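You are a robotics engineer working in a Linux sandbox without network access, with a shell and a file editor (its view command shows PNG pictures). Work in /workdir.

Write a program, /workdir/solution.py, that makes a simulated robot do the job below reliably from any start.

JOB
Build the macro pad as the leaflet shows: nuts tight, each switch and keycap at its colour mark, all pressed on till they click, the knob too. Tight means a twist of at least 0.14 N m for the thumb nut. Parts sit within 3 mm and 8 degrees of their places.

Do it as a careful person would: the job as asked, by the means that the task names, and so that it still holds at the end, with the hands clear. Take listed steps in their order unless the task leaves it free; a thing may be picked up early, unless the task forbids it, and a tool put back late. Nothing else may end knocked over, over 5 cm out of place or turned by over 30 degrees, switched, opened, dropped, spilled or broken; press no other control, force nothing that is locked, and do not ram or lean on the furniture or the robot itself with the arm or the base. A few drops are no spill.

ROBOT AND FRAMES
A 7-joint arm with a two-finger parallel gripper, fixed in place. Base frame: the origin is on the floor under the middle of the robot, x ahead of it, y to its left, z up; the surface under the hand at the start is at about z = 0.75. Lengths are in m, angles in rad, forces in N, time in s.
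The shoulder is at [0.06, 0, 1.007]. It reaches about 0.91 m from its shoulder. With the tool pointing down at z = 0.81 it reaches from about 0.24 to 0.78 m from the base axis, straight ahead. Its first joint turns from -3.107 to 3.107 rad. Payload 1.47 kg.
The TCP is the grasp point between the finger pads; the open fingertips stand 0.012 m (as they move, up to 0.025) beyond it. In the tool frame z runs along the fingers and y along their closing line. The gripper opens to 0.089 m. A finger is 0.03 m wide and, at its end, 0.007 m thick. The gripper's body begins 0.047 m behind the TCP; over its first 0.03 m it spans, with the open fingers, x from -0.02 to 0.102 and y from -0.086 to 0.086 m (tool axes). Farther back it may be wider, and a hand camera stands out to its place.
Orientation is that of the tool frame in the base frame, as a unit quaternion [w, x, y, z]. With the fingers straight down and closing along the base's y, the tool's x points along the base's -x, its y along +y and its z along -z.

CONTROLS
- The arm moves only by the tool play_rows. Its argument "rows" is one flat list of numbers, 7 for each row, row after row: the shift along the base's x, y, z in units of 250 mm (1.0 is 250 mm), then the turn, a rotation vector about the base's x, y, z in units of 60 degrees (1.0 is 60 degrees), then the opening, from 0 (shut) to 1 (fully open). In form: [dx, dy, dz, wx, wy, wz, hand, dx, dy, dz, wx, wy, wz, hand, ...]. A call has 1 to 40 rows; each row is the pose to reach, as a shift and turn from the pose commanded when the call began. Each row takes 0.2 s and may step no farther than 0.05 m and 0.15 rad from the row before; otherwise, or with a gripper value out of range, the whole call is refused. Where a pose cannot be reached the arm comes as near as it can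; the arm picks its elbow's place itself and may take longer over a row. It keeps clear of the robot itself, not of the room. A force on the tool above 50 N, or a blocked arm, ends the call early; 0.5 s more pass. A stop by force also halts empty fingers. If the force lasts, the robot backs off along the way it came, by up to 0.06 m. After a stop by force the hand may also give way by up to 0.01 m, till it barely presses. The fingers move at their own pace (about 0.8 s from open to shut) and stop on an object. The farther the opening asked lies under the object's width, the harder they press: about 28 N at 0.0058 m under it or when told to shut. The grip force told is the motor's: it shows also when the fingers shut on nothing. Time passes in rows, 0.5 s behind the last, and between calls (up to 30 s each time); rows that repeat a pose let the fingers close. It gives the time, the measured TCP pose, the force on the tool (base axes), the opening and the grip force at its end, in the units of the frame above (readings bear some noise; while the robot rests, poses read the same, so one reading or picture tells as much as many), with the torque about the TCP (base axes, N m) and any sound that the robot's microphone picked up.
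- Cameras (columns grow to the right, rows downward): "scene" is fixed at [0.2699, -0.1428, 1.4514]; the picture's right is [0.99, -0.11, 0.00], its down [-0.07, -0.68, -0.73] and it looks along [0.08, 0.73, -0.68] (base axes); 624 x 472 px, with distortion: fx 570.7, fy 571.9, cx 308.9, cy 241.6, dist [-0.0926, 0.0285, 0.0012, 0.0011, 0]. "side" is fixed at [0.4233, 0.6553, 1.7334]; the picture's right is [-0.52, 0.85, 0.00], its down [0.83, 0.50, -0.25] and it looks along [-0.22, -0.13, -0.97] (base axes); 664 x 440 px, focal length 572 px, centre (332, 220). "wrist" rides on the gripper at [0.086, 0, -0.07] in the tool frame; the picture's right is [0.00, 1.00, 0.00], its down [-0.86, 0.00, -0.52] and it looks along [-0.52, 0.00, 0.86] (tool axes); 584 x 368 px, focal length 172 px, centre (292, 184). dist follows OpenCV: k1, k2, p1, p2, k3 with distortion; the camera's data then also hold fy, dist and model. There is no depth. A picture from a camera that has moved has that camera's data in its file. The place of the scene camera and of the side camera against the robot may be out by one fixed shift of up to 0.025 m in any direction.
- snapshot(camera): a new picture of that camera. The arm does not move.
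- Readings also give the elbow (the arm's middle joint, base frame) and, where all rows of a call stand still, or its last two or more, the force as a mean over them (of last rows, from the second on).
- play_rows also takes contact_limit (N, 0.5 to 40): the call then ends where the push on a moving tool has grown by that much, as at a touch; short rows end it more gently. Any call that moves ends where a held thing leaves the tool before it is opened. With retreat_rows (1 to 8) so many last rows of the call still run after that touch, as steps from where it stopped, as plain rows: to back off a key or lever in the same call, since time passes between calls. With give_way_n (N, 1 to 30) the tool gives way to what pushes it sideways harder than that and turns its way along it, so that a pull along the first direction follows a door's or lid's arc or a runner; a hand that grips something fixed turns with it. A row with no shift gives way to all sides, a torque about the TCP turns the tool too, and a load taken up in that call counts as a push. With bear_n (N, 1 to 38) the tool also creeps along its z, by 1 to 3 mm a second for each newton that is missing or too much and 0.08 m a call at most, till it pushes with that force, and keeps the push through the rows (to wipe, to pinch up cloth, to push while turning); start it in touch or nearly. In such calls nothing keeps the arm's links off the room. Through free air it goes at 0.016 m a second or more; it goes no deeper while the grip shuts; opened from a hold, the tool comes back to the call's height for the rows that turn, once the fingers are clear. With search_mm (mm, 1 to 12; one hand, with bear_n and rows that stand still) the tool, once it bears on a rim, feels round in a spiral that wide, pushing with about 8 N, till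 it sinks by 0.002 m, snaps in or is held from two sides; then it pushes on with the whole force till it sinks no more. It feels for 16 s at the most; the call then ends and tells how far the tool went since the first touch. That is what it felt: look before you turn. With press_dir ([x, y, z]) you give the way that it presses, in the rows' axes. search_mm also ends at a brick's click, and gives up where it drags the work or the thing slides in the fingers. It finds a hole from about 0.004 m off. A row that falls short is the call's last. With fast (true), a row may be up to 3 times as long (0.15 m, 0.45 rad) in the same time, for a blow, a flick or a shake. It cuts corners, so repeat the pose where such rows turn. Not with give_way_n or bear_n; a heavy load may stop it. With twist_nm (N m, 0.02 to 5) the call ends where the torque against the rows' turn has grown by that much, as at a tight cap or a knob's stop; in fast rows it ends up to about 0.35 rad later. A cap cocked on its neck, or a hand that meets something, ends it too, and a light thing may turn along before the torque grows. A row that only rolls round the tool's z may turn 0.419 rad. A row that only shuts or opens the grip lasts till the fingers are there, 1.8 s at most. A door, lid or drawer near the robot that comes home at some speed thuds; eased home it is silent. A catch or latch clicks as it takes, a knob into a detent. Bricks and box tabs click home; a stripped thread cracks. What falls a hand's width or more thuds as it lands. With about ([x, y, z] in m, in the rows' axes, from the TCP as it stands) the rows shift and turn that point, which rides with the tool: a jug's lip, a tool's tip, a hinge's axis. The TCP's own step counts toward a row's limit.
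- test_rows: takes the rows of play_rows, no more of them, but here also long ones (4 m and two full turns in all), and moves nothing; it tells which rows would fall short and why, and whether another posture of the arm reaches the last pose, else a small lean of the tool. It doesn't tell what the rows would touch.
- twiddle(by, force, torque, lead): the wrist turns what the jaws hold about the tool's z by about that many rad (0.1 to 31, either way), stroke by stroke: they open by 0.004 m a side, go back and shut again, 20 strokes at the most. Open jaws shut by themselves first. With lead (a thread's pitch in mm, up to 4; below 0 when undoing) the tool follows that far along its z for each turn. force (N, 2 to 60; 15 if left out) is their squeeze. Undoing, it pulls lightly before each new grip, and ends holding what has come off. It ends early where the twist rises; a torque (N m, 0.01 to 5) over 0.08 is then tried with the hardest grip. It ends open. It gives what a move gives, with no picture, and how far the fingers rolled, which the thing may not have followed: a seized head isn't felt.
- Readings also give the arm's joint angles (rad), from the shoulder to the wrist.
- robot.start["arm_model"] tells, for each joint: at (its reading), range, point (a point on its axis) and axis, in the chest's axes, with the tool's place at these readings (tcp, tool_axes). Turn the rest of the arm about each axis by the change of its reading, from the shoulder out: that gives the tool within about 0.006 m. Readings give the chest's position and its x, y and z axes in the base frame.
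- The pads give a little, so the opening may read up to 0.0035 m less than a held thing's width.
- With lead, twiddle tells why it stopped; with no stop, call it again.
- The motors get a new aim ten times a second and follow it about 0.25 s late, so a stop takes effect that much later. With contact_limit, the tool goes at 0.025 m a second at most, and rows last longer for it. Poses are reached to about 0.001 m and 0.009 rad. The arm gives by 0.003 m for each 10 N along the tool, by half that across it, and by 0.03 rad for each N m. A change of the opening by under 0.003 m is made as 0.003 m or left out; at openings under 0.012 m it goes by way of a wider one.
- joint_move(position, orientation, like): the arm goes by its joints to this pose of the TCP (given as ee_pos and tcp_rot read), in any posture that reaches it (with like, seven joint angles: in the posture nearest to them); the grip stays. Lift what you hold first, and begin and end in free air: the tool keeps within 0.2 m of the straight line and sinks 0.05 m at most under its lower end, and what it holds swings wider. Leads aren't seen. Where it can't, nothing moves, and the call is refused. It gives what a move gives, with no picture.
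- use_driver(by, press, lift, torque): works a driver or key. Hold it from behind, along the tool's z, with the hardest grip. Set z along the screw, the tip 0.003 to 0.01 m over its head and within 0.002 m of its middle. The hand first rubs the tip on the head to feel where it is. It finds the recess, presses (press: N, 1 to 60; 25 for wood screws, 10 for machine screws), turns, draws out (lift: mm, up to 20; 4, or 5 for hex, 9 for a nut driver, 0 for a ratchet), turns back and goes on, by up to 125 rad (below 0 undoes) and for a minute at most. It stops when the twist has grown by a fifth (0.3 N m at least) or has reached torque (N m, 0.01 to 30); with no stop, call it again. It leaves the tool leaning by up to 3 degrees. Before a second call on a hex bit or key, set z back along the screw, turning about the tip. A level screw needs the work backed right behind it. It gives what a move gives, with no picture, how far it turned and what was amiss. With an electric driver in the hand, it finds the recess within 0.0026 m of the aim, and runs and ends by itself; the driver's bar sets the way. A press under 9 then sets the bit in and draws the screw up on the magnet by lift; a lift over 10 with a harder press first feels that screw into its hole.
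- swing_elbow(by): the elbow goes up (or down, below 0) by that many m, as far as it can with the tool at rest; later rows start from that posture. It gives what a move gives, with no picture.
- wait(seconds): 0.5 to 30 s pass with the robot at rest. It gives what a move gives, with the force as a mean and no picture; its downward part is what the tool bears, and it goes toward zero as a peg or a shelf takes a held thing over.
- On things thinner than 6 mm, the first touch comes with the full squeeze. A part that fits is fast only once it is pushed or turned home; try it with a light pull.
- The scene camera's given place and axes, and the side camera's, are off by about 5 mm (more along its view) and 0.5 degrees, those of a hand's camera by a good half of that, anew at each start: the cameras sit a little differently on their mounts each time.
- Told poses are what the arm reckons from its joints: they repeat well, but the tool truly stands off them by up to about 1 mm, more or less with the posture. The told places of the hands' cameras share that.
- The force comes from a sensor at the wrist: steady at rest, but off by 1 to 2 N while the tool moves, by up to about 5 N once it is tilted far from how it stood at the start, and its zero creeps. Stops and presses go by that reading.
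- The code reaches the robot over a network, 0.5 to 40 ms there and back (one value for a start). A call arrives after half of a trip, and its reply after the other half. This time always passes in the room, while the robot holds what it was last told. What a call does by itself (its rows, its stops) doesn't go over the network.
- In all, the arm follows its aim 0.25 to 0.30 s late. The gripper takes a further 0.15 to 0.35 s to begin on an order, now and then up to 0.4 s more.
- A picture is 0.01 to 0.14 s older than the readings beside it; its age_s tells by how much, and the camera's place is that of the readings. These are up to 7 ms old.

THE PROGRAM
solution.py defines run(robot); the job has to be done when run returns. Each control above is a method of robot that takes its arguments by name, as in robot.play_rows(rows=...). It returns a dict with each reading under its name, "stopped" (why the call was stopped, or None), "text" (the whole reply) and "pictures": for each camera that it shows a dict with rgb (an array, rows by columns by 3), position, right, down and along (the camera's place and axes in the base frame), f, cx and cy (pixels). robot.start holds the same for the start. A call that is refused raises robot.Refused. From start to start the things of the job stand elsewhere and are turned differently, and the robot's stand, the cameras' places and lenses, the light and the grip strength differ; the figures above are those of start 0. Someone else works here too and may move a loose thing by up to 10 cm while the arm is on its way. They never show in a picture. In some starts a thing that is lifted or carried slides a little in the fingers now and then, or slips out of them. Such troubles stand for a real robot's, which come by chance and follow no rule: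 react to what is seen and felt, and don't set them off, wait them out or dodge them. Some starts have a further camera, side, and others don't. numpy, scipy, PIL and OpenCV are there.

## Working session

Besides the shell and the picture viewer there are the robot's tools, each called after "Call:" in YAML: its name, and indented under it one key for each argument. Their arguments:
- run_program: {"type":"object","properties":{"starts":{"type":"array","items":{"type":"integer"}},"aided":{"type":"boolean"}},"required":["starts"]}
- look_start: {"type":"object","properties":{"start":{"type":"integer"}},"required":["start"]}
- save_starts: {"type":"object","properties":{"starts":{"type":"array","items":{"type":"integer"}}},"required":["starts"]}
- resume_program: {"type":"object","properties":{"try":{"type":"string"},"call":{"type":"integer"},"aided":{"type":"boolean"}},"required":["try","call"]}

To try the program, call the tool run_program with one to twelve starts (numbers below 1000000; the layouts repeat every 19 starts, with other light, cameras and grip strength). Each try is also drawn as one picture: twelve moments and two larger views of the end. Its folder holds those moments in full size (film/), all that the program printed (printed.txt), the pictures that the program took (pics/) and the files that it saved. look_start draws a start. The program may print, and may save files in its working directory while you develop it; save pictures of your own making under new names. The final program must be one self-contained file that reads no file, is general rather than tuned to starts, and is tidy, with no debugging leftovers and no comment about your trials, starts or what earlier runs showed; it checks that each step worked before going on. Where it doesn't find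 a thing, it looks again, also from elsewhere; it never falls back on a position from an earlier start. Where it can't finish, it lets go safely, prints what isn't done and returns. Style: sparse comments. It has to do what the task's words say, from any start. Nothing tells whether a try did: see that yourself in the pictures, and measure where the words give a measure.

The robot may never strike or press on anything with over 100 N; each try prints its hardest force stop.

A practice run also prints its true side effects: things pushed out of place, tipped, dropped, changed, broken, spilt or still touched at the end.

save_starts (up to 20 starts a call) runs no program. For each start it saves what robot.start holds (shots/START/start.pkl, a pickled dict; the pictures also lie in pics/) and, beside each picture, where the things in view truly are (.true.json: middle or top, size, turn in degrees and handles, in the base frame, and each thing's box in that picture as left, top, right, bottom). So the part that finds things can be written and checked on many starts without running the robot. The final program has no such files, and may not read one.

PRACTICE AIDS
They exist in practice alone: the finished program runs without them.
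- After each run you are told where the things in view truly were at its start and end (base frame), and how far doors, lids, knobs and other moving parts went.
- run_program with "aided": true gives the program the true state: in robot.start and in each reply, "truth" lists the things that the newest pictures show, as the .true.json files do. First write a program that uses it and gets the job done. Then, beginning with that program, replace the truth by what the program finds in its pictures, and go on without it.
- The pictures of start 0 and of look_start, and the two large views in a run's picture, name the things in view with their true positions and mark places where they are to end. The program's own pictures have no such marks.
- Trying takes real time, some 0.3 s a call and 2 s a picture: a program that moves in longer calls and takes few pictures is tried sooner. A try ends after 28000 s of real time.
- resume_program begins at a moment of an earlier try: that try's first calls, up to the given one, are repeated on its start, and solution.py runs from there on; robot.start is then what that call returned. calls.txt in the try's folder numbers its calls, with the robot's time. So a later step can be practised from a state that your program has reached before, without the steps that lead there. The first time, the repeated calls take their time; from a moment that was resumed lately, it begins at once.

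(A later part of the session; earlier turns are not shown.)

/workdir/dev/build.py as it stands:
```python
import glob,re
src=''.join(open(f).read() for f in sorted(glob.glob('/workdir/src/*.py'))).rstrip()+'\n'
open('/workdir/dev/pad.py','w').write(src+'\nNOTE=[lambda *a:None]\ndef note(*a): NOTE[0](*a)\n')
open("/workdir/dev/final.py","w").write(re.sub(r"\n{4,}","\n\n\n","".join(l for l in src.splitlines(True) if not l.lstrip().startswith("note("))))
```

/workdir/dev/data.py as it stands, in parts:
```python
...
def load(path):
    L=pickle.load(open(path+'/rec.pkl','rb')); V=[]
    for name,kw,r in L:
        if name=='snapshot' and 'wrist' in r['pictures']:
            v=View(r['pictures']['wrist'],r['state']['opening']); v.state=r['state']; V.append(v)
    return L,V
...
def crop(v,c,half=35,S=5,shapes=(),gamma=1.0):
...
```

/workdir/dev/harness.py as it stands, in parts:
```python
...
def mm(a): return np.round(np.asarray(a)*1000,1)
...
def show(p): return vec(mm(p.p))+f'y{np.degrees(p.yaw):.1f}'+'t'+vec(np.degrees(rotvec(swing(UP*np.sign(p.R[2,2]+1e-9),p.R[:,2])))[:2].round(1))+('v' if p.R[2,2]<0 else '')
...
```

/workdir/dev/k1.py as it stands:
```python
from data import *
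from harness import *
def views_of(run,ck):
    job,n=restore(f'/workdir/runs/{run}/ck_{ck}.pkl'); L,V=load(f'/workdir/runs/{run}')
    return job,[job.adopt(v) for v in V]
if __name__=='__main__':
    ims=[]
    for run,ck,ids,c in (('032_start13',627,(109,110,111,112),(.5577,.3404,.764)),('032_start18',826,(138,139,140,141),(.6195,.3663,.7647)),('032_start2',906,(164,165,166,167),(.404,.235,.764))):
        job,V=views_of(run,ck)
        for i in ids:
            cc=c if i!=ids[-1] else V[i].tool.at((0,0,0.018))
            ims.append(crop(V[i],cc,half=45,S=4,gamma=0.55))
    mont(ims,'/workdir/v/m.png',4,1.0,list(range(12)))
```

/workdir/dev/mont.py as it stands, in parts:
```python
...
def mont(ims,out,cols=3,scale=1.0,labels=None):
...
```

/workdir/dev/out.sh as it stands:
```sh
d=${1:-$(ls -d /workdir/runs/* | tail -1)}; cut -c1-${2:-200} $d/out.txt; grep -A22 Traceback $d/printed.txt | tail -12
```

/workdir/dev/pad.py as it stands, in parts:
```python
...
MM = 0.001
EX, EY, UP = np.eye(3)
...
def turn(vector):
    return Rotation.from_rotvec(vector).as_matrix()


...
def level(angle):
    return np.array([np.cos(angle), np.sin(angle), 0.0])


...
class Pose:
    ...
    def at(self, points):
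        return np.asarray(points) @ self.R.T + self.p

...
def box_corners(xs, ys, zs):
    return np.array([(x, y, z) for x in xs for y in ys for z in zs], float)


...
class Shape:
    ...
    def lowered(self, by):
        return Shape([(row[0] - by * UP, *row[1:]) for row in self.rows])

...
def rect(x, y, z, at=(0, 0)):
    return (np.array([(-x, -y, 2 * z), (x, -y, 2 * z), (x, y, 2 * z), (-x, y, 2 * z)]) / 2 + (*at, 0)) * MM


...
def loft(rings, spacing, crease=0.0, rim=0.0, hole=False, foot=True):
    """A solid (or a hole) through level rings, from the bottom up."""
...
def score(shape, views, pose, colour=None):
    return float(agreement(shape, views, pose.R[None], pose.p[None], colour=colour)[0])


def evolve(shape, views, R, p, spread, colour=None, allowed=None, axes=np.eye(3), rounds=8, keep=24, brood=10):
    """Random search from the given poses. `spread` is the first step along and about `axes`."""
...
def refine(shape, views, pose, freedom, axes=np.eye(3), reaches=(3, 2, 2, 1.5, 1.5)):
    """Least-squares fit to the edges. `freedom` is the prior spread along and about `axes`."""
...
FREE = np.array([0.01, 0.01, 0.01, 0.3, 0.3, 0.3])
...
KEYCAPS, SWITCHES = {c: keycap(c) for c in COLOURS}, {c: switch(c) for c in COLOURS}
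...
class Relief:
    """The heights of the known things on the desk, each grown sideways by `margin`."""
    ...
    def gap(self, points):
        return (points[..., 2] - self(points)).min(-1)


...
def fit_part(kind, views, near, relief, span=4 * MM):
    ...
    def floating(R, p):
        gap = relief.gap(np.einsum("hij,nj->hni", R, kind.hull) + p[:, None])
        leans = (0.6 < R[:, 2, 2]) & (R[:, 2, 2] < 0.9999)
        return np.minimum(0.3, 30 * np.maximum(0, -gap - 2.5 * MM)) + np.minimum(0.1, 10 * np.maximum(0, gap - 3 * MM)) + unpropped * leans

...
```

```bash
cd /workdir && bash dev/out.sh runs/051_start161 150 | grep -v "  #\|hover\|pull" | awk '/^-- red switch/,/^-- yellow switch/' | head -120
```

```text
-- red switch call 330 385s
334/64 confirm red switch 35.3m [361.2 484.6 765.9]y47.1t[0 0]
334/64 search red switch [380.3 421.1 764.6]y47.2t[0 0]
338/66 confirm red switch 0.83 [379.9 421.3 763.7]y46.9t[0 0]
338/66 grasp True 0.15 0.39 15.5m 25.5m [0 5 23.2]y-90.0t[0 0]v
343/67 gripped 15.6m [-0.1 -0.1 0.4] 0.3m
349/68 pad 0.70 0.68 [-0.3 -1.3 0]y-0.5t[0 0]
349/68 in hand 0.64 [-0.7 -0 -0.5]y-0.0t[-0 -0]
355/68 search 0.0m [1.5 -1.8 -7.5]mm False stopped in row 10: it sank and bears again, or is held from two sides;
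356/68 bear -0.2m False
363/68 press 16 [-3.3 -7 16.2] True -0.4m
363/68 BUILT red switch
-- orange switch call 363 422s
368/70 confirm orange switch 0.42 [263.2 576.4 760.4]y-11.1t[73.9 -16.1]
368/70 search orange switch [364.1 369.6 767.3]y98.5t[35.1 29.3]
372/72 confirm orange switch 0.19 [367.9 360.9 774.1]y51.8t[0 0]
372/72 search orange switch [261.8 576.7 760.3]y-13.4t[74.6 -14.3]
376/74 confirm orange switch 0.39 [262 577.5 760.4]y-12.9t[82.6 -17.7]
376/74 search orange switch [335.4 608.4 787.7]y115.6t[-45.9 43.7]
380/76 confirm orange switch 0.37 [342.3 608.9 781.7]y134.6t[61.3 -61.3]v
380/76 search orange switch [320.4 344.6 755.4]y-38.8t[45.2 -39.9]
384/78 confirm orange switch 0.17 [315.2 338.7 756.7]y-19.2t[40.5 -57.1]
405/88 search orange switch [338.7 607.9 783.7]y132.4t[-45.3 47.9]
409/90 confirm orange switch 0.25 [340.8 610.6 783.8]y134.3t[62.4 -64.2]v
409/90 search orange switch [377 355.3 770.3]y54.9t[0 0]
413/92 confirm orange switch 0.46 [371.7 353.6 772.3]y55.2t[0 0]
413/92 twin 0.76
413/92 search orange switch [695.6 437.1 756.6]y162.8t[-46.6 26.3]
417/94 confirm orange switch 0.20 [696.6 441.7 754.7]y-44.8t[-62.4 59.5]v
417/94 search orange switch [262.2 571.3 761.2]y-15.0t[7.7 -5.2]v
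421/96 confirm orange switch 0.37 [262.1 573.2 763.4]y166.5t[19 -9.7]v
442/106 search orange switch [684.3 441.1 757.3]y-37.0t[-21.4 20.1]v
446/108 confirm orange switch 0.19 [679.6 437.5 760.6]y164.1t[-63.3 43.3]
446/108 search orange switch [373.9 352.8 770.7]y54.3t[0 0]
450/110 confirm orange switch 0.51 [375.3 355.9 772.7]y56.1t[0 0]
450/110 twin 0.79
450/110 search orange switch [692.4 343.5 754.7]y-46.7t[-26.3 25.5]v
454/112 confirm orange switch 0.18 [683.5 342.3 759]y-24.2t[46.7 -45.3]
454/112 search orange switch [127.6 890.8 758.2]y37.7t[0 0]
458/114 confirm orange switch 67.3m [128.8 903.8 752.8]y43.2t[0 0]
479/124 search orange switch [262.6 573.3 761]y167.3t[46.7 -10.7]v
483/126 confirm orange switch 0.38 [261.8 572.7 762.6]y-14.3t[14.5 -7.7]v
483/126 search orange switch [340.3 610.6 783.7]y135.4t[62.3 -62.6]v
483/126 twisted [0.4 0.8 1 1.8 -0.8 1 -0.5]
486/126 untwisted [1.1 0.3 0 1.7 -0 1.1 -0.9]
490/128 confirm orange switch 0.41 [341 609.7 785.2]y135.8t[-62.6 60.7]
490/128 search orange switch [383 361.8 765.7]y-34.8t[41.1 -31.4]
494/130 confirm orange switch 0.45 [379.3 351.8 772.4]y-36.0t[0 0]
494/130 search orange switch [271.1 392.8 759.1]y-70.4t[29.9 -27.3]
498/132 confirm orange switch 0.15 [276.8 392.2 757.5]y134.1t[61 -59.8]v
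519/142 search orange switch [262.1 572.2 762.2]y163.5t[11.6 -10.5]v
523/144 confirm orange switch 0.41 [262.3 577.3 760.6]y-12.7t[82.6 -17.4]
523/144 grasp False 11.78 0.84 16.3m 26.3m [-2.9 20.4 1.7]y8.2t[-83.6 -12]v
527/145 touched [0.4 -0.2 9.7]mm 0.4m
527/145 missed 9.7m
-- orange switch call 528 513s
533/147 confirm orange switch 0.38 [262.3 573.5 762.6]y170.8t[19.7 1.2]v
533/147 search orange switch [363.7 364.8 765.7]y34.3t[32.7 34]
537/149 confirm orange switch 0.43 [370.2 354.3 774.3]y52.8t[2.8 7.2]
537/149 search orange switch [334.3 608.3 785]y121.4t[-35.9 36.5]
541/151 confirm orange switch 0.28 [339.6 609.4 785.3]y132.2t[-50.7 53.2]
541/151 search orange switch [262.3 574.1 762]y168.6t[44.9 -9.3]v
545/153 confirm orange switch 0.38 [262.2 573.7 762.7]y169.9t[20.6 2.5]v
545/153 search orange switch [272.2 402.5 763.8]y-46.1t[48.9 -44.7]
549/155 confirm orange switch -0.7m [271.9 397.1 751.9]y137.2t[-65.9 60.8]
570/165 search orange switch [338.1 608.1 784.7]y158.8t[-44.6 44.6]
574/167 confirm orange switch 0.34 [343.5 612.3 788.2]y-44.9t[55.4 -54.3]
574/167 search orange switch [376.7 356.1 772.5]y53.9t[0 0]
578/169 confirm orange switch 0.54 [375.4 356.1 773.1]y55.8t[0 0]
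578/169 twin 0.85
578/169 search orange switch [262.3 572.4 762.2]y165.1t[8.6 -5.3]v
582/171 confirm orange switch 0.49 [263 577.2 760.3]y-10.9t[76.3 -15.2]
582/171 grasp False 11.25 0.60 16.0m 26.0m [0.7 20.5 4.4]y90.0t[-77.7 2.5]v
586/172 touched [0.5 -0.1 0.2]mm 0.4m
588/172 gripped 16.1m [0.6 -0.3 1.3] -0.3m
591/173 in hand 0.31 [-0.5 0 -0.4]y-0.0t[-0 0]
591/173 set down [264.1 578.5 784.6]y-32.5t[0 0]v
-- orange switch call 597 557s
601/175 confirm orange switch 0.41 [259.8 581 762.6]y53.5t[-15.2 -9.6]v
601/175 search orange switch [366.1 367.5 766.1]y91.3t[35 29.2]
605/177 confirm orange switch 0.51 [374.1 358.6 775.2]y55.5t[0 0]
605/177 twin 0.86
605/177 search orange switch [336.3 610.9 786.7]y-55.9t[-44.8 44.6]v
609/179 confirm orange switch 0.27 [341.7 608.4 775.4]y136.5t[55.2 -54.2]v
609/179 search orange switch [259.9 581.3 763.5]y-34.7t[-15.3 -10.8]v
613/181 confirm orange switch 0.31 [258.5 580.6 760.7]y54.2t[-15.2 -2]v
613/181 search orange switch [272 395.2 757.8]y122.0t[16.2 -18.9]v
617/183 confirm orange switch 0.17 [261 391.6 757.3]y14.0t[41.1 -27.5]
638/193 search orange switch [339 608.1 783.5]y135.1t[-45.6 44.9]
642/195 confirm orange switch 0.38 [341.7 609.9 784.2]y-45.1t[-60.4 60.3]v
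642/195 search orange switch [377.1 354.9 770.4]y55.0t[0 0]
646/197 confirm orange switch 0.46 [372.6 355.6 771.8]y55.2t[0 0]
646/197 twin 0.85
646/197 search orange switch [697.7 436.5 757.3]y170.8t[-52.9 24.6]
650/199 confirm orange switch 0.20 [704.8 438.4 757.1]y136.7t[-59.1 57.4]
650/199 search orange switch [259.2 581.6 762.4]y56.7t[-9.1 -12.9]v
654/201 confirm orange switch 0.33 [259.4 580.9 760.6]y56.0t[-14.7 -15.9]v
675/211 search orange switch [259.3 581.4 765.5]y61.8t[0 0]
679/213 confirm orange switch 0.27 [262.2 578.7 759.7]y-121.8t[43.4 72.2]v
679/213 search orange switch [692.4 340.7 756.2]y-37.9t[-26.4 25.4]v
683/215 confirm orange switch 0.22 [702.9 335.9 761.3]y-45.7t[62.8 -64.4]
683/215 search orange switch [682.9 441 757.6]y-31.1t[-21.3 20.3]v
687/217 confirm orange switch 25.6m [672 446.4 751.6]y48.2t[0 0]
687/217 search orange switch [374.2 352.2 769.8]y54.4t[0 0]
691/219 confirm orange switch 0.55 [374.2 355.1 770.6]y55.8t[0 0]
691/219 twin 0.84
712/229 search orange switch [341.6 609.2 783.4]y134.2t[62.2 -63]v
716/231 confirm orange switch 0.29 [339.8 610.2 780]y134.3t[-57.4 56.1]
716/231 search orange switch [260.6 579.4 762.2]y54.4t[-38.2 -31.2]v
720/233 confirm orange switch 0.36 [263.1 579.9 761]y-122.2t[-43.6 -71.1]
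720/233 search orange switch [383.5 362.7 768.8]y-35.0t[53.7 -37.8]
724/235 confirm orange switch 0.27 [373.5 356.9 774.5]y-33.1t[-65.1 34.6]v
724/235 search orange switch [270.4 393.5 759.5]y-56.7t[28.6 -27.2]
728/237 confirm orange switch 0.15 [266.5 390.5 762.2]y-4.4t[65.1 -31.1]
749/247 search orange switch [338.2 606.6 784.6]y149.9t[-40.7 41.7]
753/249 confirm orange switch 0.21 [342.1 609 774.6]y137.0t[50.9 -51.1]v
753/249 search orange switch [686.8 441 758.5]y-5.1t[-24.6 22.7]v
757/251 confirm orange switch 0.22 [681.6 436.3 760]y-27.5t[64.9 -41.9]
757/251 search orange switch [376.8 355.5 773.6]y55.7t[0 0]
761/253 confirm orange switch 0.51 [375.3 356.1 773]y55.9t[0 0]
```

```bash
cd /workdir && ls runs/051_start156/film runs/051_start156/pics | head -24
```

```text
runs/051_start156/film:
00_0s.png
01_17s.png
02_59s.png
03_83s.png
04_105s.png
05_126s.png
06_149s.png
07_176s.png
08_209s.png
09_259s.png
10_303s.png
11_355s.png

runs/051_start156/pics:
000_scene.json
000_scene.png
000_side.json
000_side.png
000_wrist.json
000_wrist.png
005_wrist.json
005_wrist.png
007_wrist.json
```

```bash
cd /workdir/dev && bash out.sh /workdir/runs/051_start161 150 | grep -v "  #\|hover\|pull" | grep -n "orange sw\|SLIP" | sed -n '1,3p;100,175p' | grep -v "search" | cut -c1-100 | tail -32; cat > z1.py <<'E'
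from k1 import *
job,V=views_of('051_start161',363)
ims=[]
c=(.2625,.577,.762)
for i in (16,68,69,72,73,94,95,142,143,173,174,179):
    ims.append(crop(V[i],c,half=45,S=4,gamma=0.7))
mont(ims,'/workdir/v/m.png',4,1.0,list(range(12)))
E
python3 z1.py
```

```text
24:78/27 SLIPPED [333.5 539 768.2]y-44.6t[0.1 -0.4]
112:-- orange switch call 363 422s
113:368/70 confirm orange switch 0.42 [263.2 576.4 760.4]y-11.1t[73.9 -16.1]
236:795/263 confirm orange switch 0.27 [336.8 614.2 785.2]y-44.7t[-58.3 57]v
238:799/265 confirm orange switch 0.39 [256.9 585.3 763]y161.1t[11.9 -11.9]v
240:803/267 confirm orange switch 0.13 [311.3 347.6 759.2]y-2.3t[55.9 -32.2]
242:828/279 confirm orange switch 0.51 [374.1 355 770.1]y55.9t[0 0]
245:832/281 confirm orange switch 0.39 [340.5 611 782.1]y137.6t[63.2 -59.3]v
247:836/283 confirm orange switch 0.39 [257.1 584.8 761.4]y-18.2t[13.6 -4.2]v
249:840/285 confirm orange switch 0.18 [694.6 443.4 756]y-45.9t[-62.8 60.9]v
251:865/297 confirm orange switch 0.20 [694 347.7 761.1]y129.8t[-55.5 53.5]
253:869/299 confirm orange switch 0.18 [679.5 438.6 761.3]y135.0t[-59.6 60]
255:873/301 confirm orange switch 0.41 [372.4 353.8 770.1]y57.2t[0 0]
257:877/303 confirm orange switch 0.17 [123.2 901.6 756.9]y130.1t[-57 63.3]
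259:902/315 confirm orange switch 0.39 [257.2 584.5 762.5]y-15.9t[7 -3.9]v
261:906/317 confirm orange switch 0.42 [343.4 611.6 784.1]y-45.4t[51 -50.2]
263:910/319 confirm orange switch 0.21 [173.4 489.6 761.6]y-61.3t[44.8 -52.4]
265:914/321 confirm orange switch 0.54 [375.9 356.7 773.2]y56.2t[0 0]
268:939/333 confirm orange switch 0.20 [670.8 375.7 756.1]y-44.3t[61.9 -60.7]
270:943/335 confirm orange switch 0.39 [256.9 585.1 764.2]y160.7t[12.7 -9.8]v
276:-- orange switch call 958 771s
279:965/339 confirm orange switch 0.60 [264.4 595.3 765.1]y161.8t[-76.7 25.2]
284:-- orange switch call 979 783s
287:986/343 confirm orange switch 0.71 [262.7 591.3 764.7]y71.0t[0 0]
295:1008/345 BUILT orange switch
```

View /workdir/v/m.png

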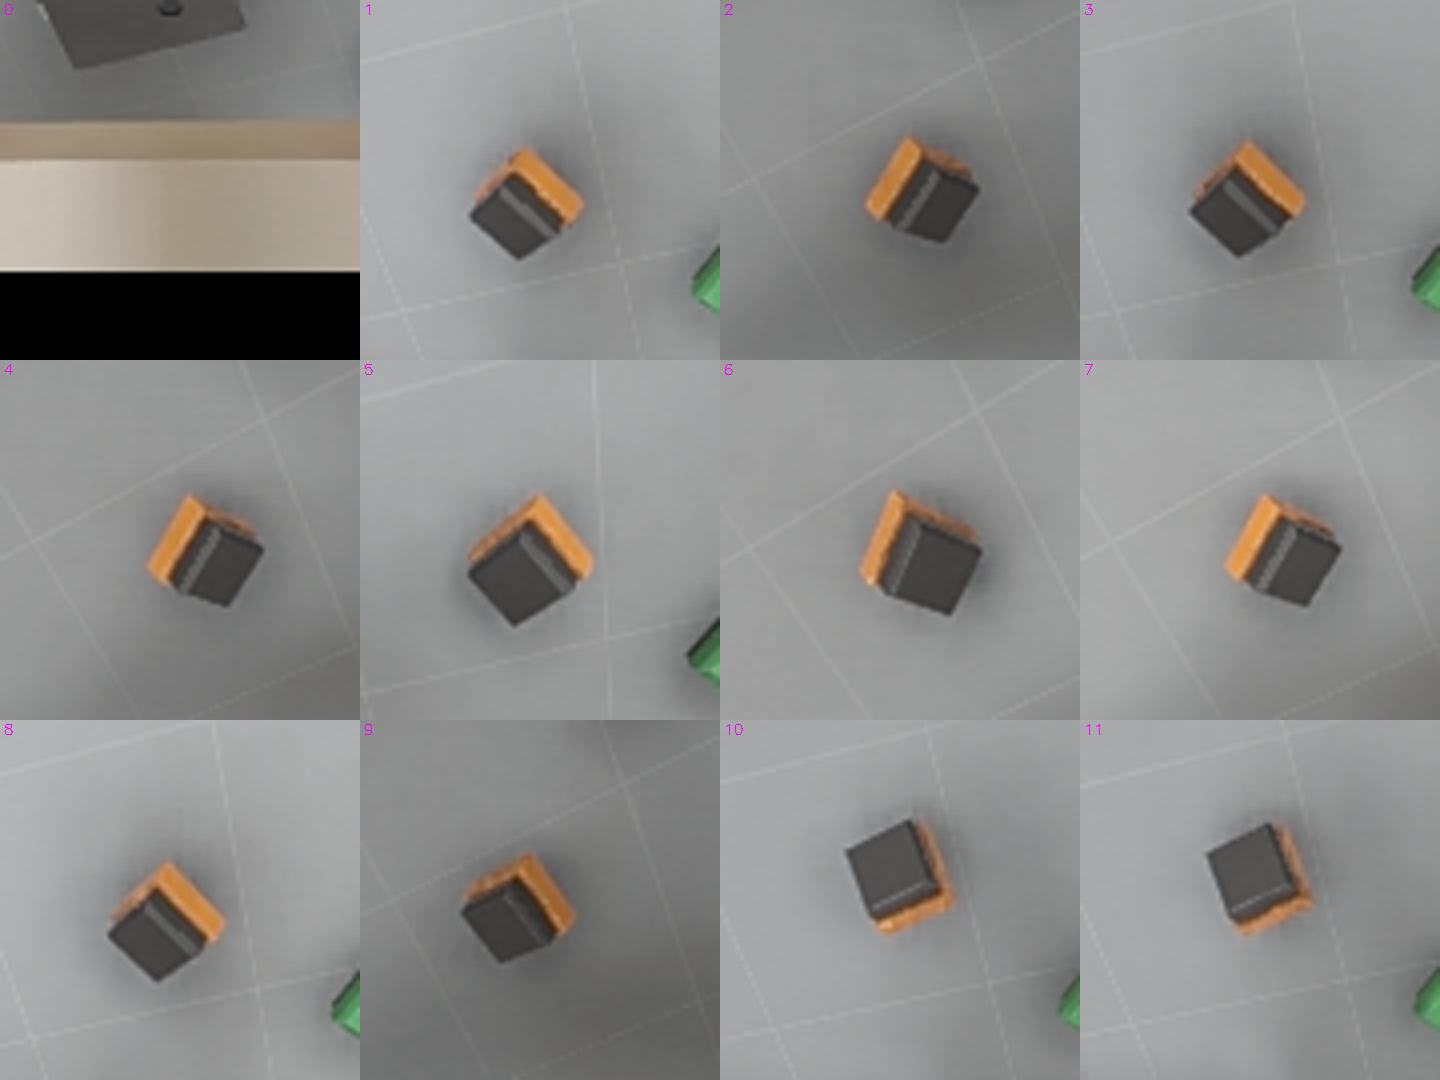

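```bash
cd /workdir/dev && python3 build.py && cat > z5.py <<'E'
from k1 import *
import itertools
sets=[]
job,V=views_of('051_start161',363)
for i in (70,74,96,126,144,147,153,171,175,181,201,213,233,265,283,315,335): sets.append(('orange',V[i-2:i],np.array((.2615,.578,.762)),job))
del V
job,V=views_of('043_start130',662)
for i,c in ((34,(.304,.4126,.764)),(36,(.304,.4126,.764)),(41,(.2264,.5173,.764)),(48,(.2264,.5173,.764)),(55,(.2264,.5173,.764)),(60,(.2264,.5173,.764)),(65,(.2264,.5173,.764)),(70,(.2264,.5173,.764)),(75,(.2264,.5173,.764))): sets.append(('red',V[i-2:i],np.array(c),job))
del V
pickle.dump([(c,v,p,j.mat) for c,v,p,j in sets],open('/workdir/dev/inv.pkl','wb'))
E
python3 z5.py; cat > z6.py <<'E'
from k1 import *
sets=pickle.load(open('/workdir/dev/inv.pkl','rb'))
def under(w=14,f=12.2,ch=1.5,h=4.8,cr=0.5):
    body=loft([rect(f,f,0),rect(w,w,ch),rect(w,w,h)],2.5,cr)
    return (body+loft([rect(15.5,15.5,h),rect(15.5,15.5,9.7),rect(12.6,12.6,11.6)],2.5,0.3,1,foot=False)).lowered(7.7*MM)
def fit(shape,col,vs,near,mat):
    rel=Relief(mat); hull=SWITCHES[col].hull
    ways=2*np.pi*np.arange(12)/12; turns=[turn(level(w)*t)@turn(UP*w) for t in (2.7,3.1) for w in ways]
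    shifts=box_corners(*[(-.004,0,.004)]*2,(0,))
    R=np.repeat(turns,len(shifts),0); p=np.tile(shifts,(len(turns),1))+near
    p[:,2]-=rel.gap(np.einsum("hij,nj->hni",R,hull)+p[:,None])
    pose=evolve(shape,vs,R,p,np.array([2.5*MM,2.5*MM,2*MM,.2,.2,.2]),col,keep=12)[0]
    pose=refine(shape,vs,pose,FREE,reaches=(2,1.5)); return score(shape,vs,pose,col),pose
if __name__=='__main__':
    S=under()
    poses=[]
    for col,vs,near,mat in sets:
        m,p=fit(S,col,vs,near,mat); poses.append(p); print(col,round(m,2),show(p),round(score(S,vs,p),2),round(np.degrees(p.tilt)),mm(Relief(mat).gap(p.at(SWITCHES[col].hull))))
    for kw in ({},dict(w=13.6),dict(w=14.4),dict(f=11.5),dict(f=13),dict(ch=1),dict(ch=2.2),dict(h=4.3),dict(h=5.4),dict(cr=0.25),dict(cr=1)):
        S=under(**kw); print(kw,round(np.mean([score(S,vs,refine(S,vs,p,FREE,reaches=(2,1.5)),col) for (col,vs,_,_),p in zip(sets,poses)]),3))
E
python3 z6.py
```

```text
orange 0.69 [262 572.8 762.9]y168.7t[29.7 -3.8]v 0.65 150 -0.4
orange 0.66 [262.1 573.1 763.1]y168.6t[28.6 -8.2]v 0.63 150 -0.2
orange 0.69 [262.1 573.1 763.4]y168.7t[34.7 -4.6]v 0.67 145 0.3
orange 0.72 [262 573.1 762.9]y169.0t[37.9 -3.9]v 0.64 142 -0.1
orange 0.68 [262.1 573.2 764.1]y168.6t[38.4 -5.5]v 0.68 141 1.2
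orange 0.71 [262 573.4 762.6]y169.3t[33 -3.1]v 0.65 147 -0.6
orange 0.67 [261.9 573.6 762.6]y169.6t[30.7 -0.6]v 0.63 149 -0.7
orange 0.7 [262.3 573.5 763.6]y169.2t[30.9 -7.3]v 0.67 148 0.4
orange 0.69 [260.6 581.2 764.2]y-32.3t[-18.3 -26.8]v 0.66 148 0.9
orange 0.64 [260.4 580.9 762.9]y148.0t[-17.7 -28.9]v 0.64 146 -0.3
orange 0.68 [259.8 581.2 762.3]y57.7t[-15.2 -24.5]v 0.66 151 -1.1
orange 0.54 [260.1 581.4 765.6]y56.4t[-8.8 -12.9]v 0.53 164 2.0
orange 0.7 [260.2 581.4 763.2]y58.3t[-15.7 -30.2]v 0.68 146 0.1
orange 0.73 [257 585.3 762.7]y73.3t[28.1 -12.6]v 0.64 149 -0.6
orange 0.68 [257.3 585.1 763]y-18.1t[27.3 -10.8]v 0.64 151 -0.4
orange 0.64 [256.9 584.9 763.2]y-18.9t[15.2 -1.5]v 0.59 165 -0.4
orange 0.71 [257 585.1 763.8]y-106.9t[27 -12.1]v 0.63 150 0.5
red 0.78 [304.1 412.7 763.1]y-30.2t[-28 16.6]v 0.66 147 0.2
red 0.8 [303.8 412.7 763]y-30.7t[-28 18]v 0.64 147 0.1
red 0.81 [226 517.5 762.2]y-17.6t[9.2 31.5]v 0.71 147 -0.8
red 0.8 [226.9 519.4 762.3]y-108.4t[27.9 -8.2]v 0.68 151 -0.7
red 0.83 [226.6 520.2 762.7]y163.0t[35.8 -10.7]v 0.67 143 -0.0
red 0.82 [226.2 520.1 762.5]y-107.9t[10 34.5]v 0.7 144 -0.3
red 0.82 [226.7 518.3 763.4]y-17.4t[-34.4 11.1]v 0.67 144 0.7
red 0.82 [227.5 519.3 762.3]y73.4t[-9.5 -33.5]v 0.67 145 -0.5
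red 0.81 [226.5 517.8 762.2]y72.1t[-11.6 -31.5]v 0.71 146 -0.6
{} 0.725
{'w': 13.6} 0.725
{'w': 14.4} 0.724
{'f': 11.5} 0.721
{'f': 13} 0.732
{'ch': 1} 0.725
{'ch': 2.2} 0.722
{'h': 4.3} 0.723
{'h': 5.4} 0.73
{'cr': 0.25} 0.74
{'cr': 1} 0.706
```

```bash
cd /workdir; wc -l src/*.py; cat src/i_job.py
```

```text
   84 src/a_geom.py
  138 src/b_view.py
  216 src/c_fit.py
   67 src/d_calib.py
  342 src/e_parts.py
  137 src/f_arm.py
  130 src/f_grasp.py
  122 src/g_eyes.py
  289 src/h_bench.py
  404 src/i_job.py
 1929 total
# ---------------------------------------------------------------- the steps

TIGHT, FIRM, THREAD = 0.23, 0.16, 0.8 * MM
ASIDE = 5 * MM


def likeliest_spot(misses):
    """The shift (x, y, yaw) at which a layer may pass the studs. A miss that went deeper than others was on their chamfers."""
    errors = np.random.default_rng(0).normal(size=(2000, 3)) * (1.1 * MM, 0.8 * MM, 0.003)

    def passes(spot, play=0.0):
        dx, dy, yaw = (errors - spot).T
        return np.prod([ramp(np.hypot(dx, dy + yaw * x) - play, 1.15 * MM, 0.65 * MM) for x in HOLES[:, 0]], 0)

    belief, highest = np.ones(len(errors)), max(miss.p[2] for miss in misses)
    for miss in misses:
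        spot = np.r_[miss.p[:2], miss.yaw]
        belief *= 1 - 0.9 * passes(spot)
        if miss.p[2] < highest - 0.8 * MM:
            belief *= 0.25 + passes(spot, 0.8 * MM)
    return max(errors[:400], key=lambda spot: passes(spot) @ belief)


class Job(Bench):
    def __init__(self, robot):
        things = [Thing(layer, 0, 0, z, top - z) for layer, z, top in ((BOARD, 14, STUD_TOP), (SPACER, 16, STUD_TOP), (PLATE, 20, SHAFT_TOP))]
        things += [Thing(NUT, x, y, PLATE_TOP, STUD_TOP - PLATE_TOP) for x, y, _ in HOLES[::-1] / MM]
        things += [Thing(SWITCHES[colour], x, 0, PLATE_TOP - 5, 5) for colour, x in zip(COLOURS, KEYS)]
        things += [Thing(KEYCAPS[colour], x, 0, PLATE_TOP + 7, 3.6) for colour, x in zip(COLOURS, KEYS)]
        things += [Thing(KNOB, SHAFT, 0, PLATE_TOP + 3, 8)]
        super().__init__(robot, things)
        self.bases = []

    # The pad lies loose on the mat, so its place is checked before each part goes on.

    def top_layer(self):
        return next((thing for thing in self.things[::-1] if thing.flat and thing.built), None)

    def pad_shape(self):
        top = self.top_layer()
        return top.kind.shape.lowered(-top.seat.p[2]) if top else BASE

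    def put_base(self, pose):
        self.base = Pose.flat(*pose.p[:2], self.mat.p[2], pose.yaw)
        for thing in self.things:
            if thing.built:
                thing.pose = self.base @ thing.seat

    def measure_base(self):
        """The base as the hand sees it either way round, since the arm's small errors go with its posture."""
        views = []
        for way in (1, -1):
            for x in (0.13, -0.02):
                self.go(self.over(self.base.at((way * x, 0, 0)), heading(way * self.base.R[:, 0])), grip=0.07)
                views.append(self.look())
        if not self.follow_pad(views, 0):
            self.find_pad()
        else:
            self.bases = [refine(self.pad_shape() + STUDS, pair, self.base, FREE * (1, 1, 0.03, 0, 0, 1)) for pair in (views[:2], views[2:])]
            note("bases", *self.bases, score(STUDS, views, self.base))

    def follow_pad(self, views, slack=3.5 * MM):
        """Takes the pad's place from pictures, unless it is within the slack. False if they don't show it near where it was."""
        top, shape = self.top_layer(), self.pad_shape()
        covers = [thing.pose.at(thing.kind.hull) for thing in self.things if thing.built and not thing.flat]
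        views = [view.without(covers + ([(view.tool @ self.held).at(self.load.kind.hull)] if self.arm.holding else [])) for view in views]
        shifts = box_corners(*[np.arange(-8, 9, 2) * MM] * 2, (0,))
        pose = evolve(shape, views, np.tile(self.base.R, (len(shifts), 1, 1)), self.base.p + shifts, np.array([1.5, 1.5, 0, 0, 0, 10]) * MM,
                      allowed=lambda R, p: 10 * np.linalg.norm(p - self.base.p, axis=1), keep=12)[0]
        pose = refine(shape, views, pose, np.array([1, 1, 0, 0, 0, 5]) * MM, reaches=(2, 1.5, 1.5))
        note("pad", score(shape, views, pose), score(shape.crosswise(), views, pose), self.base.inverse() @ pose)
        if score(shape, views, pose) < 0.22 or score(shape.crosswise(), views, pose) < 0.15:
            return False
        if np.linalg.norm(pose.at(HOLES) - self.base.at(HOLES), axis=1).max() > slack or (top and top.kind is PLATE):
            self.put_base(pose)
            self.bases = [self.base] * 2
        return True

    def find_pad(self):
        top = self.top_layer()
        for sweep in ((0.135, -0.02), (0.1, 0.03)):
            views = self.sweep(*sweep)
            if top:
                merit, pose = find_layer(top.kind, views, self.mat, top.seat.p[2] + top.kind.thickness)
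            else:
                merit, pose = find_base(views, self.mat, [thing.pose for thing in self.others(self.load) if thing.flat])
            note("find pad", merit, pose)
            if merit > 0.3:
                self.put_base(pose)
                self.bases = [self.base] * 2
                return
        raise Stuck("the base isn't found")

    def hover(self, way):
        """Takes the load along way() to the pad. Returns a picture from there, which shows the pad in its place."""
        for again in (False, True):
            self.go(*way())
            view = self.look()
            if self.follow_pad([view]) or again:
                return view
            self.find_pad()

    def arrive(self, target):
        """False if the hand doesn't get over the target."""
        self.go(target)
        self.arm.settle(target)
        return np.linalg.norm((self.arm.pose.p - target.p)[:2]) < 4 * MM

    def in_front(self, tool):
        """Over the plain mat, against which the load shows well."""
        return [tool.shifted(-0.05 * self.mat.R[:, 1])]

    def offset(self, thing):
        return (self.base @ thing.seat).local(thing.pose.p)

    def at_seat(self, thing, slack=3 * MM):
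        miss = self.offset(thing)
        turned = abs(wrap(thing.pose.yaw - self.base.yaw, np.pi if thing.flat else np.pi / 2)) * (thing.kind not in (NUT, KNOB))
        return np.linalg.norm(miss[:2]) < 3 * MM and abs(miss[2]) < slack and max(thing.pose.tilt, turned) < (0.028 if thing.flat else 0.14)

    def height_over(self, thing):
        return self.arm.pose.at(self.held.at(thing.foot))[2] - self.base.at(thing.seat.at(thing.foot))[2]

    def steady(self, view, gripped, slack):
        """Whether the load still sits in the fingers as it was gripped."""
        if not self.measure_load(view):
            return False
        lean = np.arccos(np.clip(self.held.R[:, 2] @ gripped.R[:, 2], -1, 1))
        return np.linalg.norm(self.held.p - gripped.p) < 2.8 * MM and lean < slack

    # Layers

    def stack(self, thing):
        """Lowers a layer over the studs. Where it meets one, it tries the likeliest other spot."""
        arm = self.arm

        def mouth():
            return (self.bases[int(self.held.R[0, 0] < 0)] @ thing.seat).shifted(thing.travel * UP)

        def way():
            beside = mouth().shifted(0.02 * UP - 0.07 * self.mat.R[:, 1]) @ self.held.inverse()
            path = between(arm.aim, beside, 1.0)
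            middle = path[len(path) // 2]
            return middle.shifted(-self.mat.R[:, 1] * max(0, self.mat.local(middle.p)[1] - 0.02)), beside

        self.hover(way)
        self.go(mouth().shifted(0.02 * UP) @ self.held.inverse())
        misses, trial, sunk = [], np.zeros(3), False
        for attempt in range(12):
            if (attempt % 3 == 0 or sunk) and not self.measure_load(self.look()):
                return False
            target = mouth() @ Pose.flat(*trial[:2], 3 * MM, trial[2]) @ self.held.inverse()
            arm.move(target, rest=1, contact_limit=4)
            arm.settle(target)
            arm.shift(UP * (4.5 * MM - self.height_over(thing)), step=0.0015, contact_limit=2.5)
            there = mouth().inverse() @ arm.pose @ self.held
            note("try", trial, there, arm.force, bool(arm.stopped))
            sunk = there.p[2] < -4.5 * MM - (thing.kind is PLATE) * 2 * MM
            if sunk and self.measure_load(self.look()) and abs((arm.pose @ self.held).R[2, 0]) < 0.025:
                thing.pose = self.base @ thing.seat
                self.let_go(8 * MM)
                return self.confirm(thing, self.inspect(self.base.p), thing.pose) and self.at_seat(thing)
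            misses.append(there)
            trial = likeliest_spot(misses)
            arm.shift(UP * (3 * MM - there.p[2] + 8 * MM * sunk), step=0.004)
        return False

    def clear_pad(self, thing):
        """Takes off a later layer that has come along under this one."""
        views = self.inspect(self.base.p, thing.tries)
        for other in self.things:
            for guess in self.guesses(other, views) if other.flat and not other.built and other is not thing else ():
                note("stray", other.kind.name, score(other.kind.details, views, guess), guess)
                if on_layer(self.base, guess.p, 0.02) and score(other.kind.details, views, guess) > 0.45 and self.confirm(other, views, guess):
                    self.set_aside(other)
                    return

    # Nuts

    def nut_hold(self, thing):
        """The pitch and offset of the fingers on a nut, and the wrist's roll at the start and end of a stroke."""
        stud = self.base.at(thing.seat.p) + 0.005 * UP
        for pitch, offset, roll in ((0, 0, 2.4), (0.15, -8 * MM, 1.0), (0.15, -8 * MM, 0.7), (0.3, -8 * MM, 0.8), (0.3, -8 * MM, 0.5)):
            R = pointing_down(azimuth(stud) + roll, pitch)
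            if spare_reach(Pose(R, stud - R @ (offset, 0, 0.022))) > 3 * MM:
                break
        return pitch, offset, roll, max(-roll, -2.0)

    def round_nut(self, middle, roll, pitch):
        R = pointing_down(azimuth(middle) + roll, pitch)
        return Pose(R, middle - R @ self.held.p)

    def roll_nut(self, middle, pitch, end, lead=THREAD, **options):
        start = wrist_roll(self.arm.aim)
        rolls = np.linspace(start, end, 2 + int(abs(end - start) / (0.13 if pitch else 0.33)))
        self.arm.play([self.round_nut(middle + UP * lead * (roll - start) / (2 * np.pi), roll, pitch) for roll in rolls], **options)

    def held_fast(self, unloaded):
        """A light pull, in short steps, so that the pad isn't lifted along."""
        arm = self.arm
        for _ in range(4):
            if arm.force[2] - unloaded[2] > -2.2:
                arm.shift(2 * MM * UP, rest=2)
                note("pull", arm.force - unloaded)
        return arm.force[2] - unloaded[2] < -2.2

    def start_nut(self, thing):
        """Sets the nut on its stud and turns it till the thread takes."""
        arm, gripped = self.arm, self.held
        pitch, _, first, last = self.nut_hold(thing)

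        def over_stud():
            return self.round_nut(self.base.at(thing.seat.p) + (thing.travel + 2.5 * MM) * UP, first, pitch)

        for aside in [0] + [1.5 * MM * level(angle) for angle in np.radians([0, 180, 90, 270])]:
            if not self.steady(self.hover(lambda: self.in_front(over_stud())), gripped, 0.09):
                return False
            if not self.arrive(over_stud().shifted(aside)):
                continue
            unloaded = arm.force
            if arm.shift(-8 * MM * UP, step=0.0015, contact_limit=3):
                continue
            note("nut on", thing.travel - self.height_over(thing), arm.force)
            arm.shift(-MM * UP, rest=2)
            note("pushed", thing.travel - self.height_over(thing), arm.force - unloaded)
            self.roll_nut(arm.aim.at(self.held.p) + 0.15 * MM * (arm.force - unloaded) * (1, 1, 0), pitch, last)
            sunk, middle = thing.travel - self.height_over(thing), arm.aim.at(self.held.p)
            note("turned", sunk, arm.force - unloaded)
            if self.held_fast(unloaded) or (pitch and sunk > 1.5 * MM):
                arm.move(self.round_nut(middle, last, pitch))
                thing.pose = Pose(self.base.R, middle)
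                return self.run_down(thing)
        self.set_down()
        if thing.tries:
            # the thread takes from one face only, and a nut that fell may lie on the other
            thing.pose = thing.pose.turned_over()
        return False

    def run_down(self, thing):
        """Turns the nut stroke by stroke till it is tight. The fingers start round it or clear of it."""
        arm, opening = self.arm, NUT.width + 4.5 * MM
        pitch, offset, first, last = self.nut_hold(thing)
        faces = [np.array([EY * side * NUT.width / 2]) for side in (-1, 1)]
        # beside the encoder's shaft the fingertips must ride high
        middle = np.r_[thing.pose.p[:2], self.base.at(thing.seat.p)[2] + (0.5 if pitch else 3) * MM]
        self.held = Grasp(pointing_down(0, pitch), 0 * UP, faces, UP, NUT.height / 2 - NUT.floor, offset, True, 0).tool.inverse()

        def twist():
            return arm.torque[2] + np.cross(arm.pose.p - middle, arm.force)[2]

        if arm.holding:
            arm.set_grip(opening)
        elif not self.go(self.round_nut(middle, first, pitch), grip=opening):
            return False
        firm = 0
        for _ in range(int(9 * 2 * np.pi / (first - last)) + 5):
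            self.roll_nut(middle, pitch, first, 0)
            idle, unloaded = twist(), arm.force
            arm.set_grip(0)
            if abs(arm.opening - NUT.width) > 2 * MM:
                break
            self.roll_nut(middle, pitch, last, twist_nm=0.19)
            note("stroke", wrist_roll(arm.pose), arm.force - unloaded, twist() - idle, arm.opening, bool(arm.stopped))
            twists, steps = [twist() - idle], 4 if arm.stopped else 14
            if not arm.stopped:
                middle[:2] += 0.12 * MM * (arm.force - unloaded)[:2]
            if arm.stopped or twists[0] > FIRM / 2:
                while len(twists) <= steps and twists[-1] < TIGHT:
                    self.roll_nut(arm.aim.at(self.held.p), pitch, wrist_roll(arm.aim) - 0.04)
                    twists.append(twist() - idle)
                note("snug", np.array(twists) * 100)
                # a weak grip rides over the knurl before the full twist, so a lesser one counts if it comes back
                firm += 3 if twists[-1] > TIGHT else np.mean(sorted(twists)[-2:]) > FIRM
            if firm >= 3:
                break
            arm.set_grip(opening)
        thing.pose = Pose(self.base.R, middle)
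        self.let_go(4 * MM)
        views = self.inspect(middle)
        self.follow_pad(views)
        return firm >= 3 and self.confirm(thing, views, self.base @ thing.seat) and self.at_seat(thing)

    # Switches, keycaps and the knob

    def upright_at(self, point, grip_point):
        """The tool along the pad with `grip_point` (tool frame) at the point, leaning out only as far as the reach demands."""
        for lean in np.radians(np.arange(0, 8, 0.5)):
            R = turn(level(azimuth(point) - np.pi / 2) * lean) @ pointing_down(self.base.yaw + np.pi)
            if spare_reach(Pose(R, point - R @ grip_point)) > SPARE:
                break
        return Pose(R, point - R @ grip_point)

    def press_on(self, thing):
        arm, gripped = self.arm, self.held

        def over_seat():
            return self.upright_at(self.base.at(thing.seat.at(thing.foot)) + (thing.travel + 2.5 * MM) * UP, self.held.at(thing.foot))

        for _ in range(3):
            if not self.steady(self.hover(lambda: self.in_front(over_seat())), gripped, 0.17):
                return False
            if not self.arrive(over_seat()):
                continue
            arm.snapped = False
            arm.bear(14, 10, search_mm=3)
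            note("search", self.height_over(thing), arm.pose.p - over_seat().p, arm.snapped, arm.stopped)
            if not arm.snapped and self.height_over(thing) < max(thing.travel - 1.5 * MM, 2.5 * MM):
                arm.bear(16)
                note("bear", self.height_over(thing), arm.snapped)
            if arm.snapped or self.height_over(thing) < 2.8 * MM:
                thing.pose = self.base @ thing.seat
                self.let_go()
                return arm.snapped or self.press_home(thing)
        return False

    def press_home(self, thing):
        """Pushes on the thing's top with shut fingers till it clicks."""
        arm, top = self.arm, self.base.at(thing.seat.p) + UP * (thing.kind.height / 2 + 4 * MM)
        arm.set_grip(0)
        if not self.arrive(self.upright_at(top, np.array([ASIDE * thing.kind.square, 0, tip_depth(0)]))):
            return False
        arm.snapped, thing.pressed = False, True
        for force in (16, 23, 28, 34):
            if not arm.snapped:
                arm.bear(force, 8)
                note("press", force, arm.force, arm.snapped, arm.pose.p[2] + 4 * MM - tip_depth(0) - top[2])
        return arm.snapped

    # The whole job

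    def attempt(self, thing):
        """One try at building a thing in, from wherever it lies. True once it sits."""
        arm, kind = self.arm, thing.kind
        self.locate(thing)
        if thing.flat and self.at_seat(thing):
            return True
        seated = not thing.flat and self.at_seat(thing, thing.travel + 3 * MM)
        if seated and not thing.pressed:
            thing.pressed = True
            return self.run_down(thing) if kind is NUT else self.press_home(thing)
        grasp = self.choose_grasp(thing, self.nut_hold(thing)[:2] if kind is NUT else (0, ASIDE * (kind is not KNOB)))
        if not (thing.flat or seated) and (grasp is None or len(thing.failed) > 3):
            note("no grasp")
            thing.failed = []
            self.make_room(thing)
            return False
        if grasp is None or not self.take(thing, grasp):
            return False
        thing.pressed, gripped_at = False, arm.aim
        if seated and self.held_fast(grasp.unloaded):
            note("held fast", arm.force)
            arm.move(gripped_at)
            self.let_go()
            return kind is not NUT and self.at_seat(thing, 2 * MM)
        if not arm.shift(0.008 * UP, step=0.003, contact_limit=5):
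            note("snagged", arm.force)
            self.let_go()
            return False
        self.rise()
        if grasp.ready and (self.stack if thing.flat else self.start_nut if kind is NUT else self.press_on)(thing):
            return True
        if arm.holding:
            self.set_down()
        if thing.flat and grasp.ready:
            self.clear_pad(thing)
            if self.bases[0] is self.bases[1]:
                self.measure_base()
        return False

    def build_in(self, thing):
        for thing.tries in range(12):
            try:
                thing.built = self.attempt(thing)
            except Slipped:
                lost, pose = self.load, self.arm.pose @ self.held
                lost.pose = pose.shifted(-UP * self.relief(lost).gap(pose.at(lost.kind.hull)))
                note("SLIPPED", lost.pose)
            if thing.built:
                note("BUILT", thing.kind.name)
                self.put_base(thing.pose if thing.kind is PLATE and abs(wrap(thing.pose.yaw - self.base.yaw)) < 0.1 else self.base)
                return
        raise Stuck(f"the {thing.kind.name} won't go on")

    def withdraw(self):
        with suppress(Slipped, self.robot.Refused):
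            if self.arm.holding:
                self.set_down()
        with suppress(Slipped, self.robot.Refused):
            if self.mat is not None:
                self.rise()
                self.arm.fly(Pose(self.arm.aim.R, (*self.arm.aim.p[:2], self.mat.p[2] + 0.2)))


def run(robot):
    job = Job(robot)
    try:
        job.survey()
        job.measure_base()
        for thing in job.things:
            job.build_in(thing)
        print("The macro pad is built.")
    except (Stuck, robot.Refused) as reason:
        print(f"Stopped: {reason}. Not done:", ", ".join(thing.kind.name for thing in job.things if not thing.built))
    job.withdraw()
```

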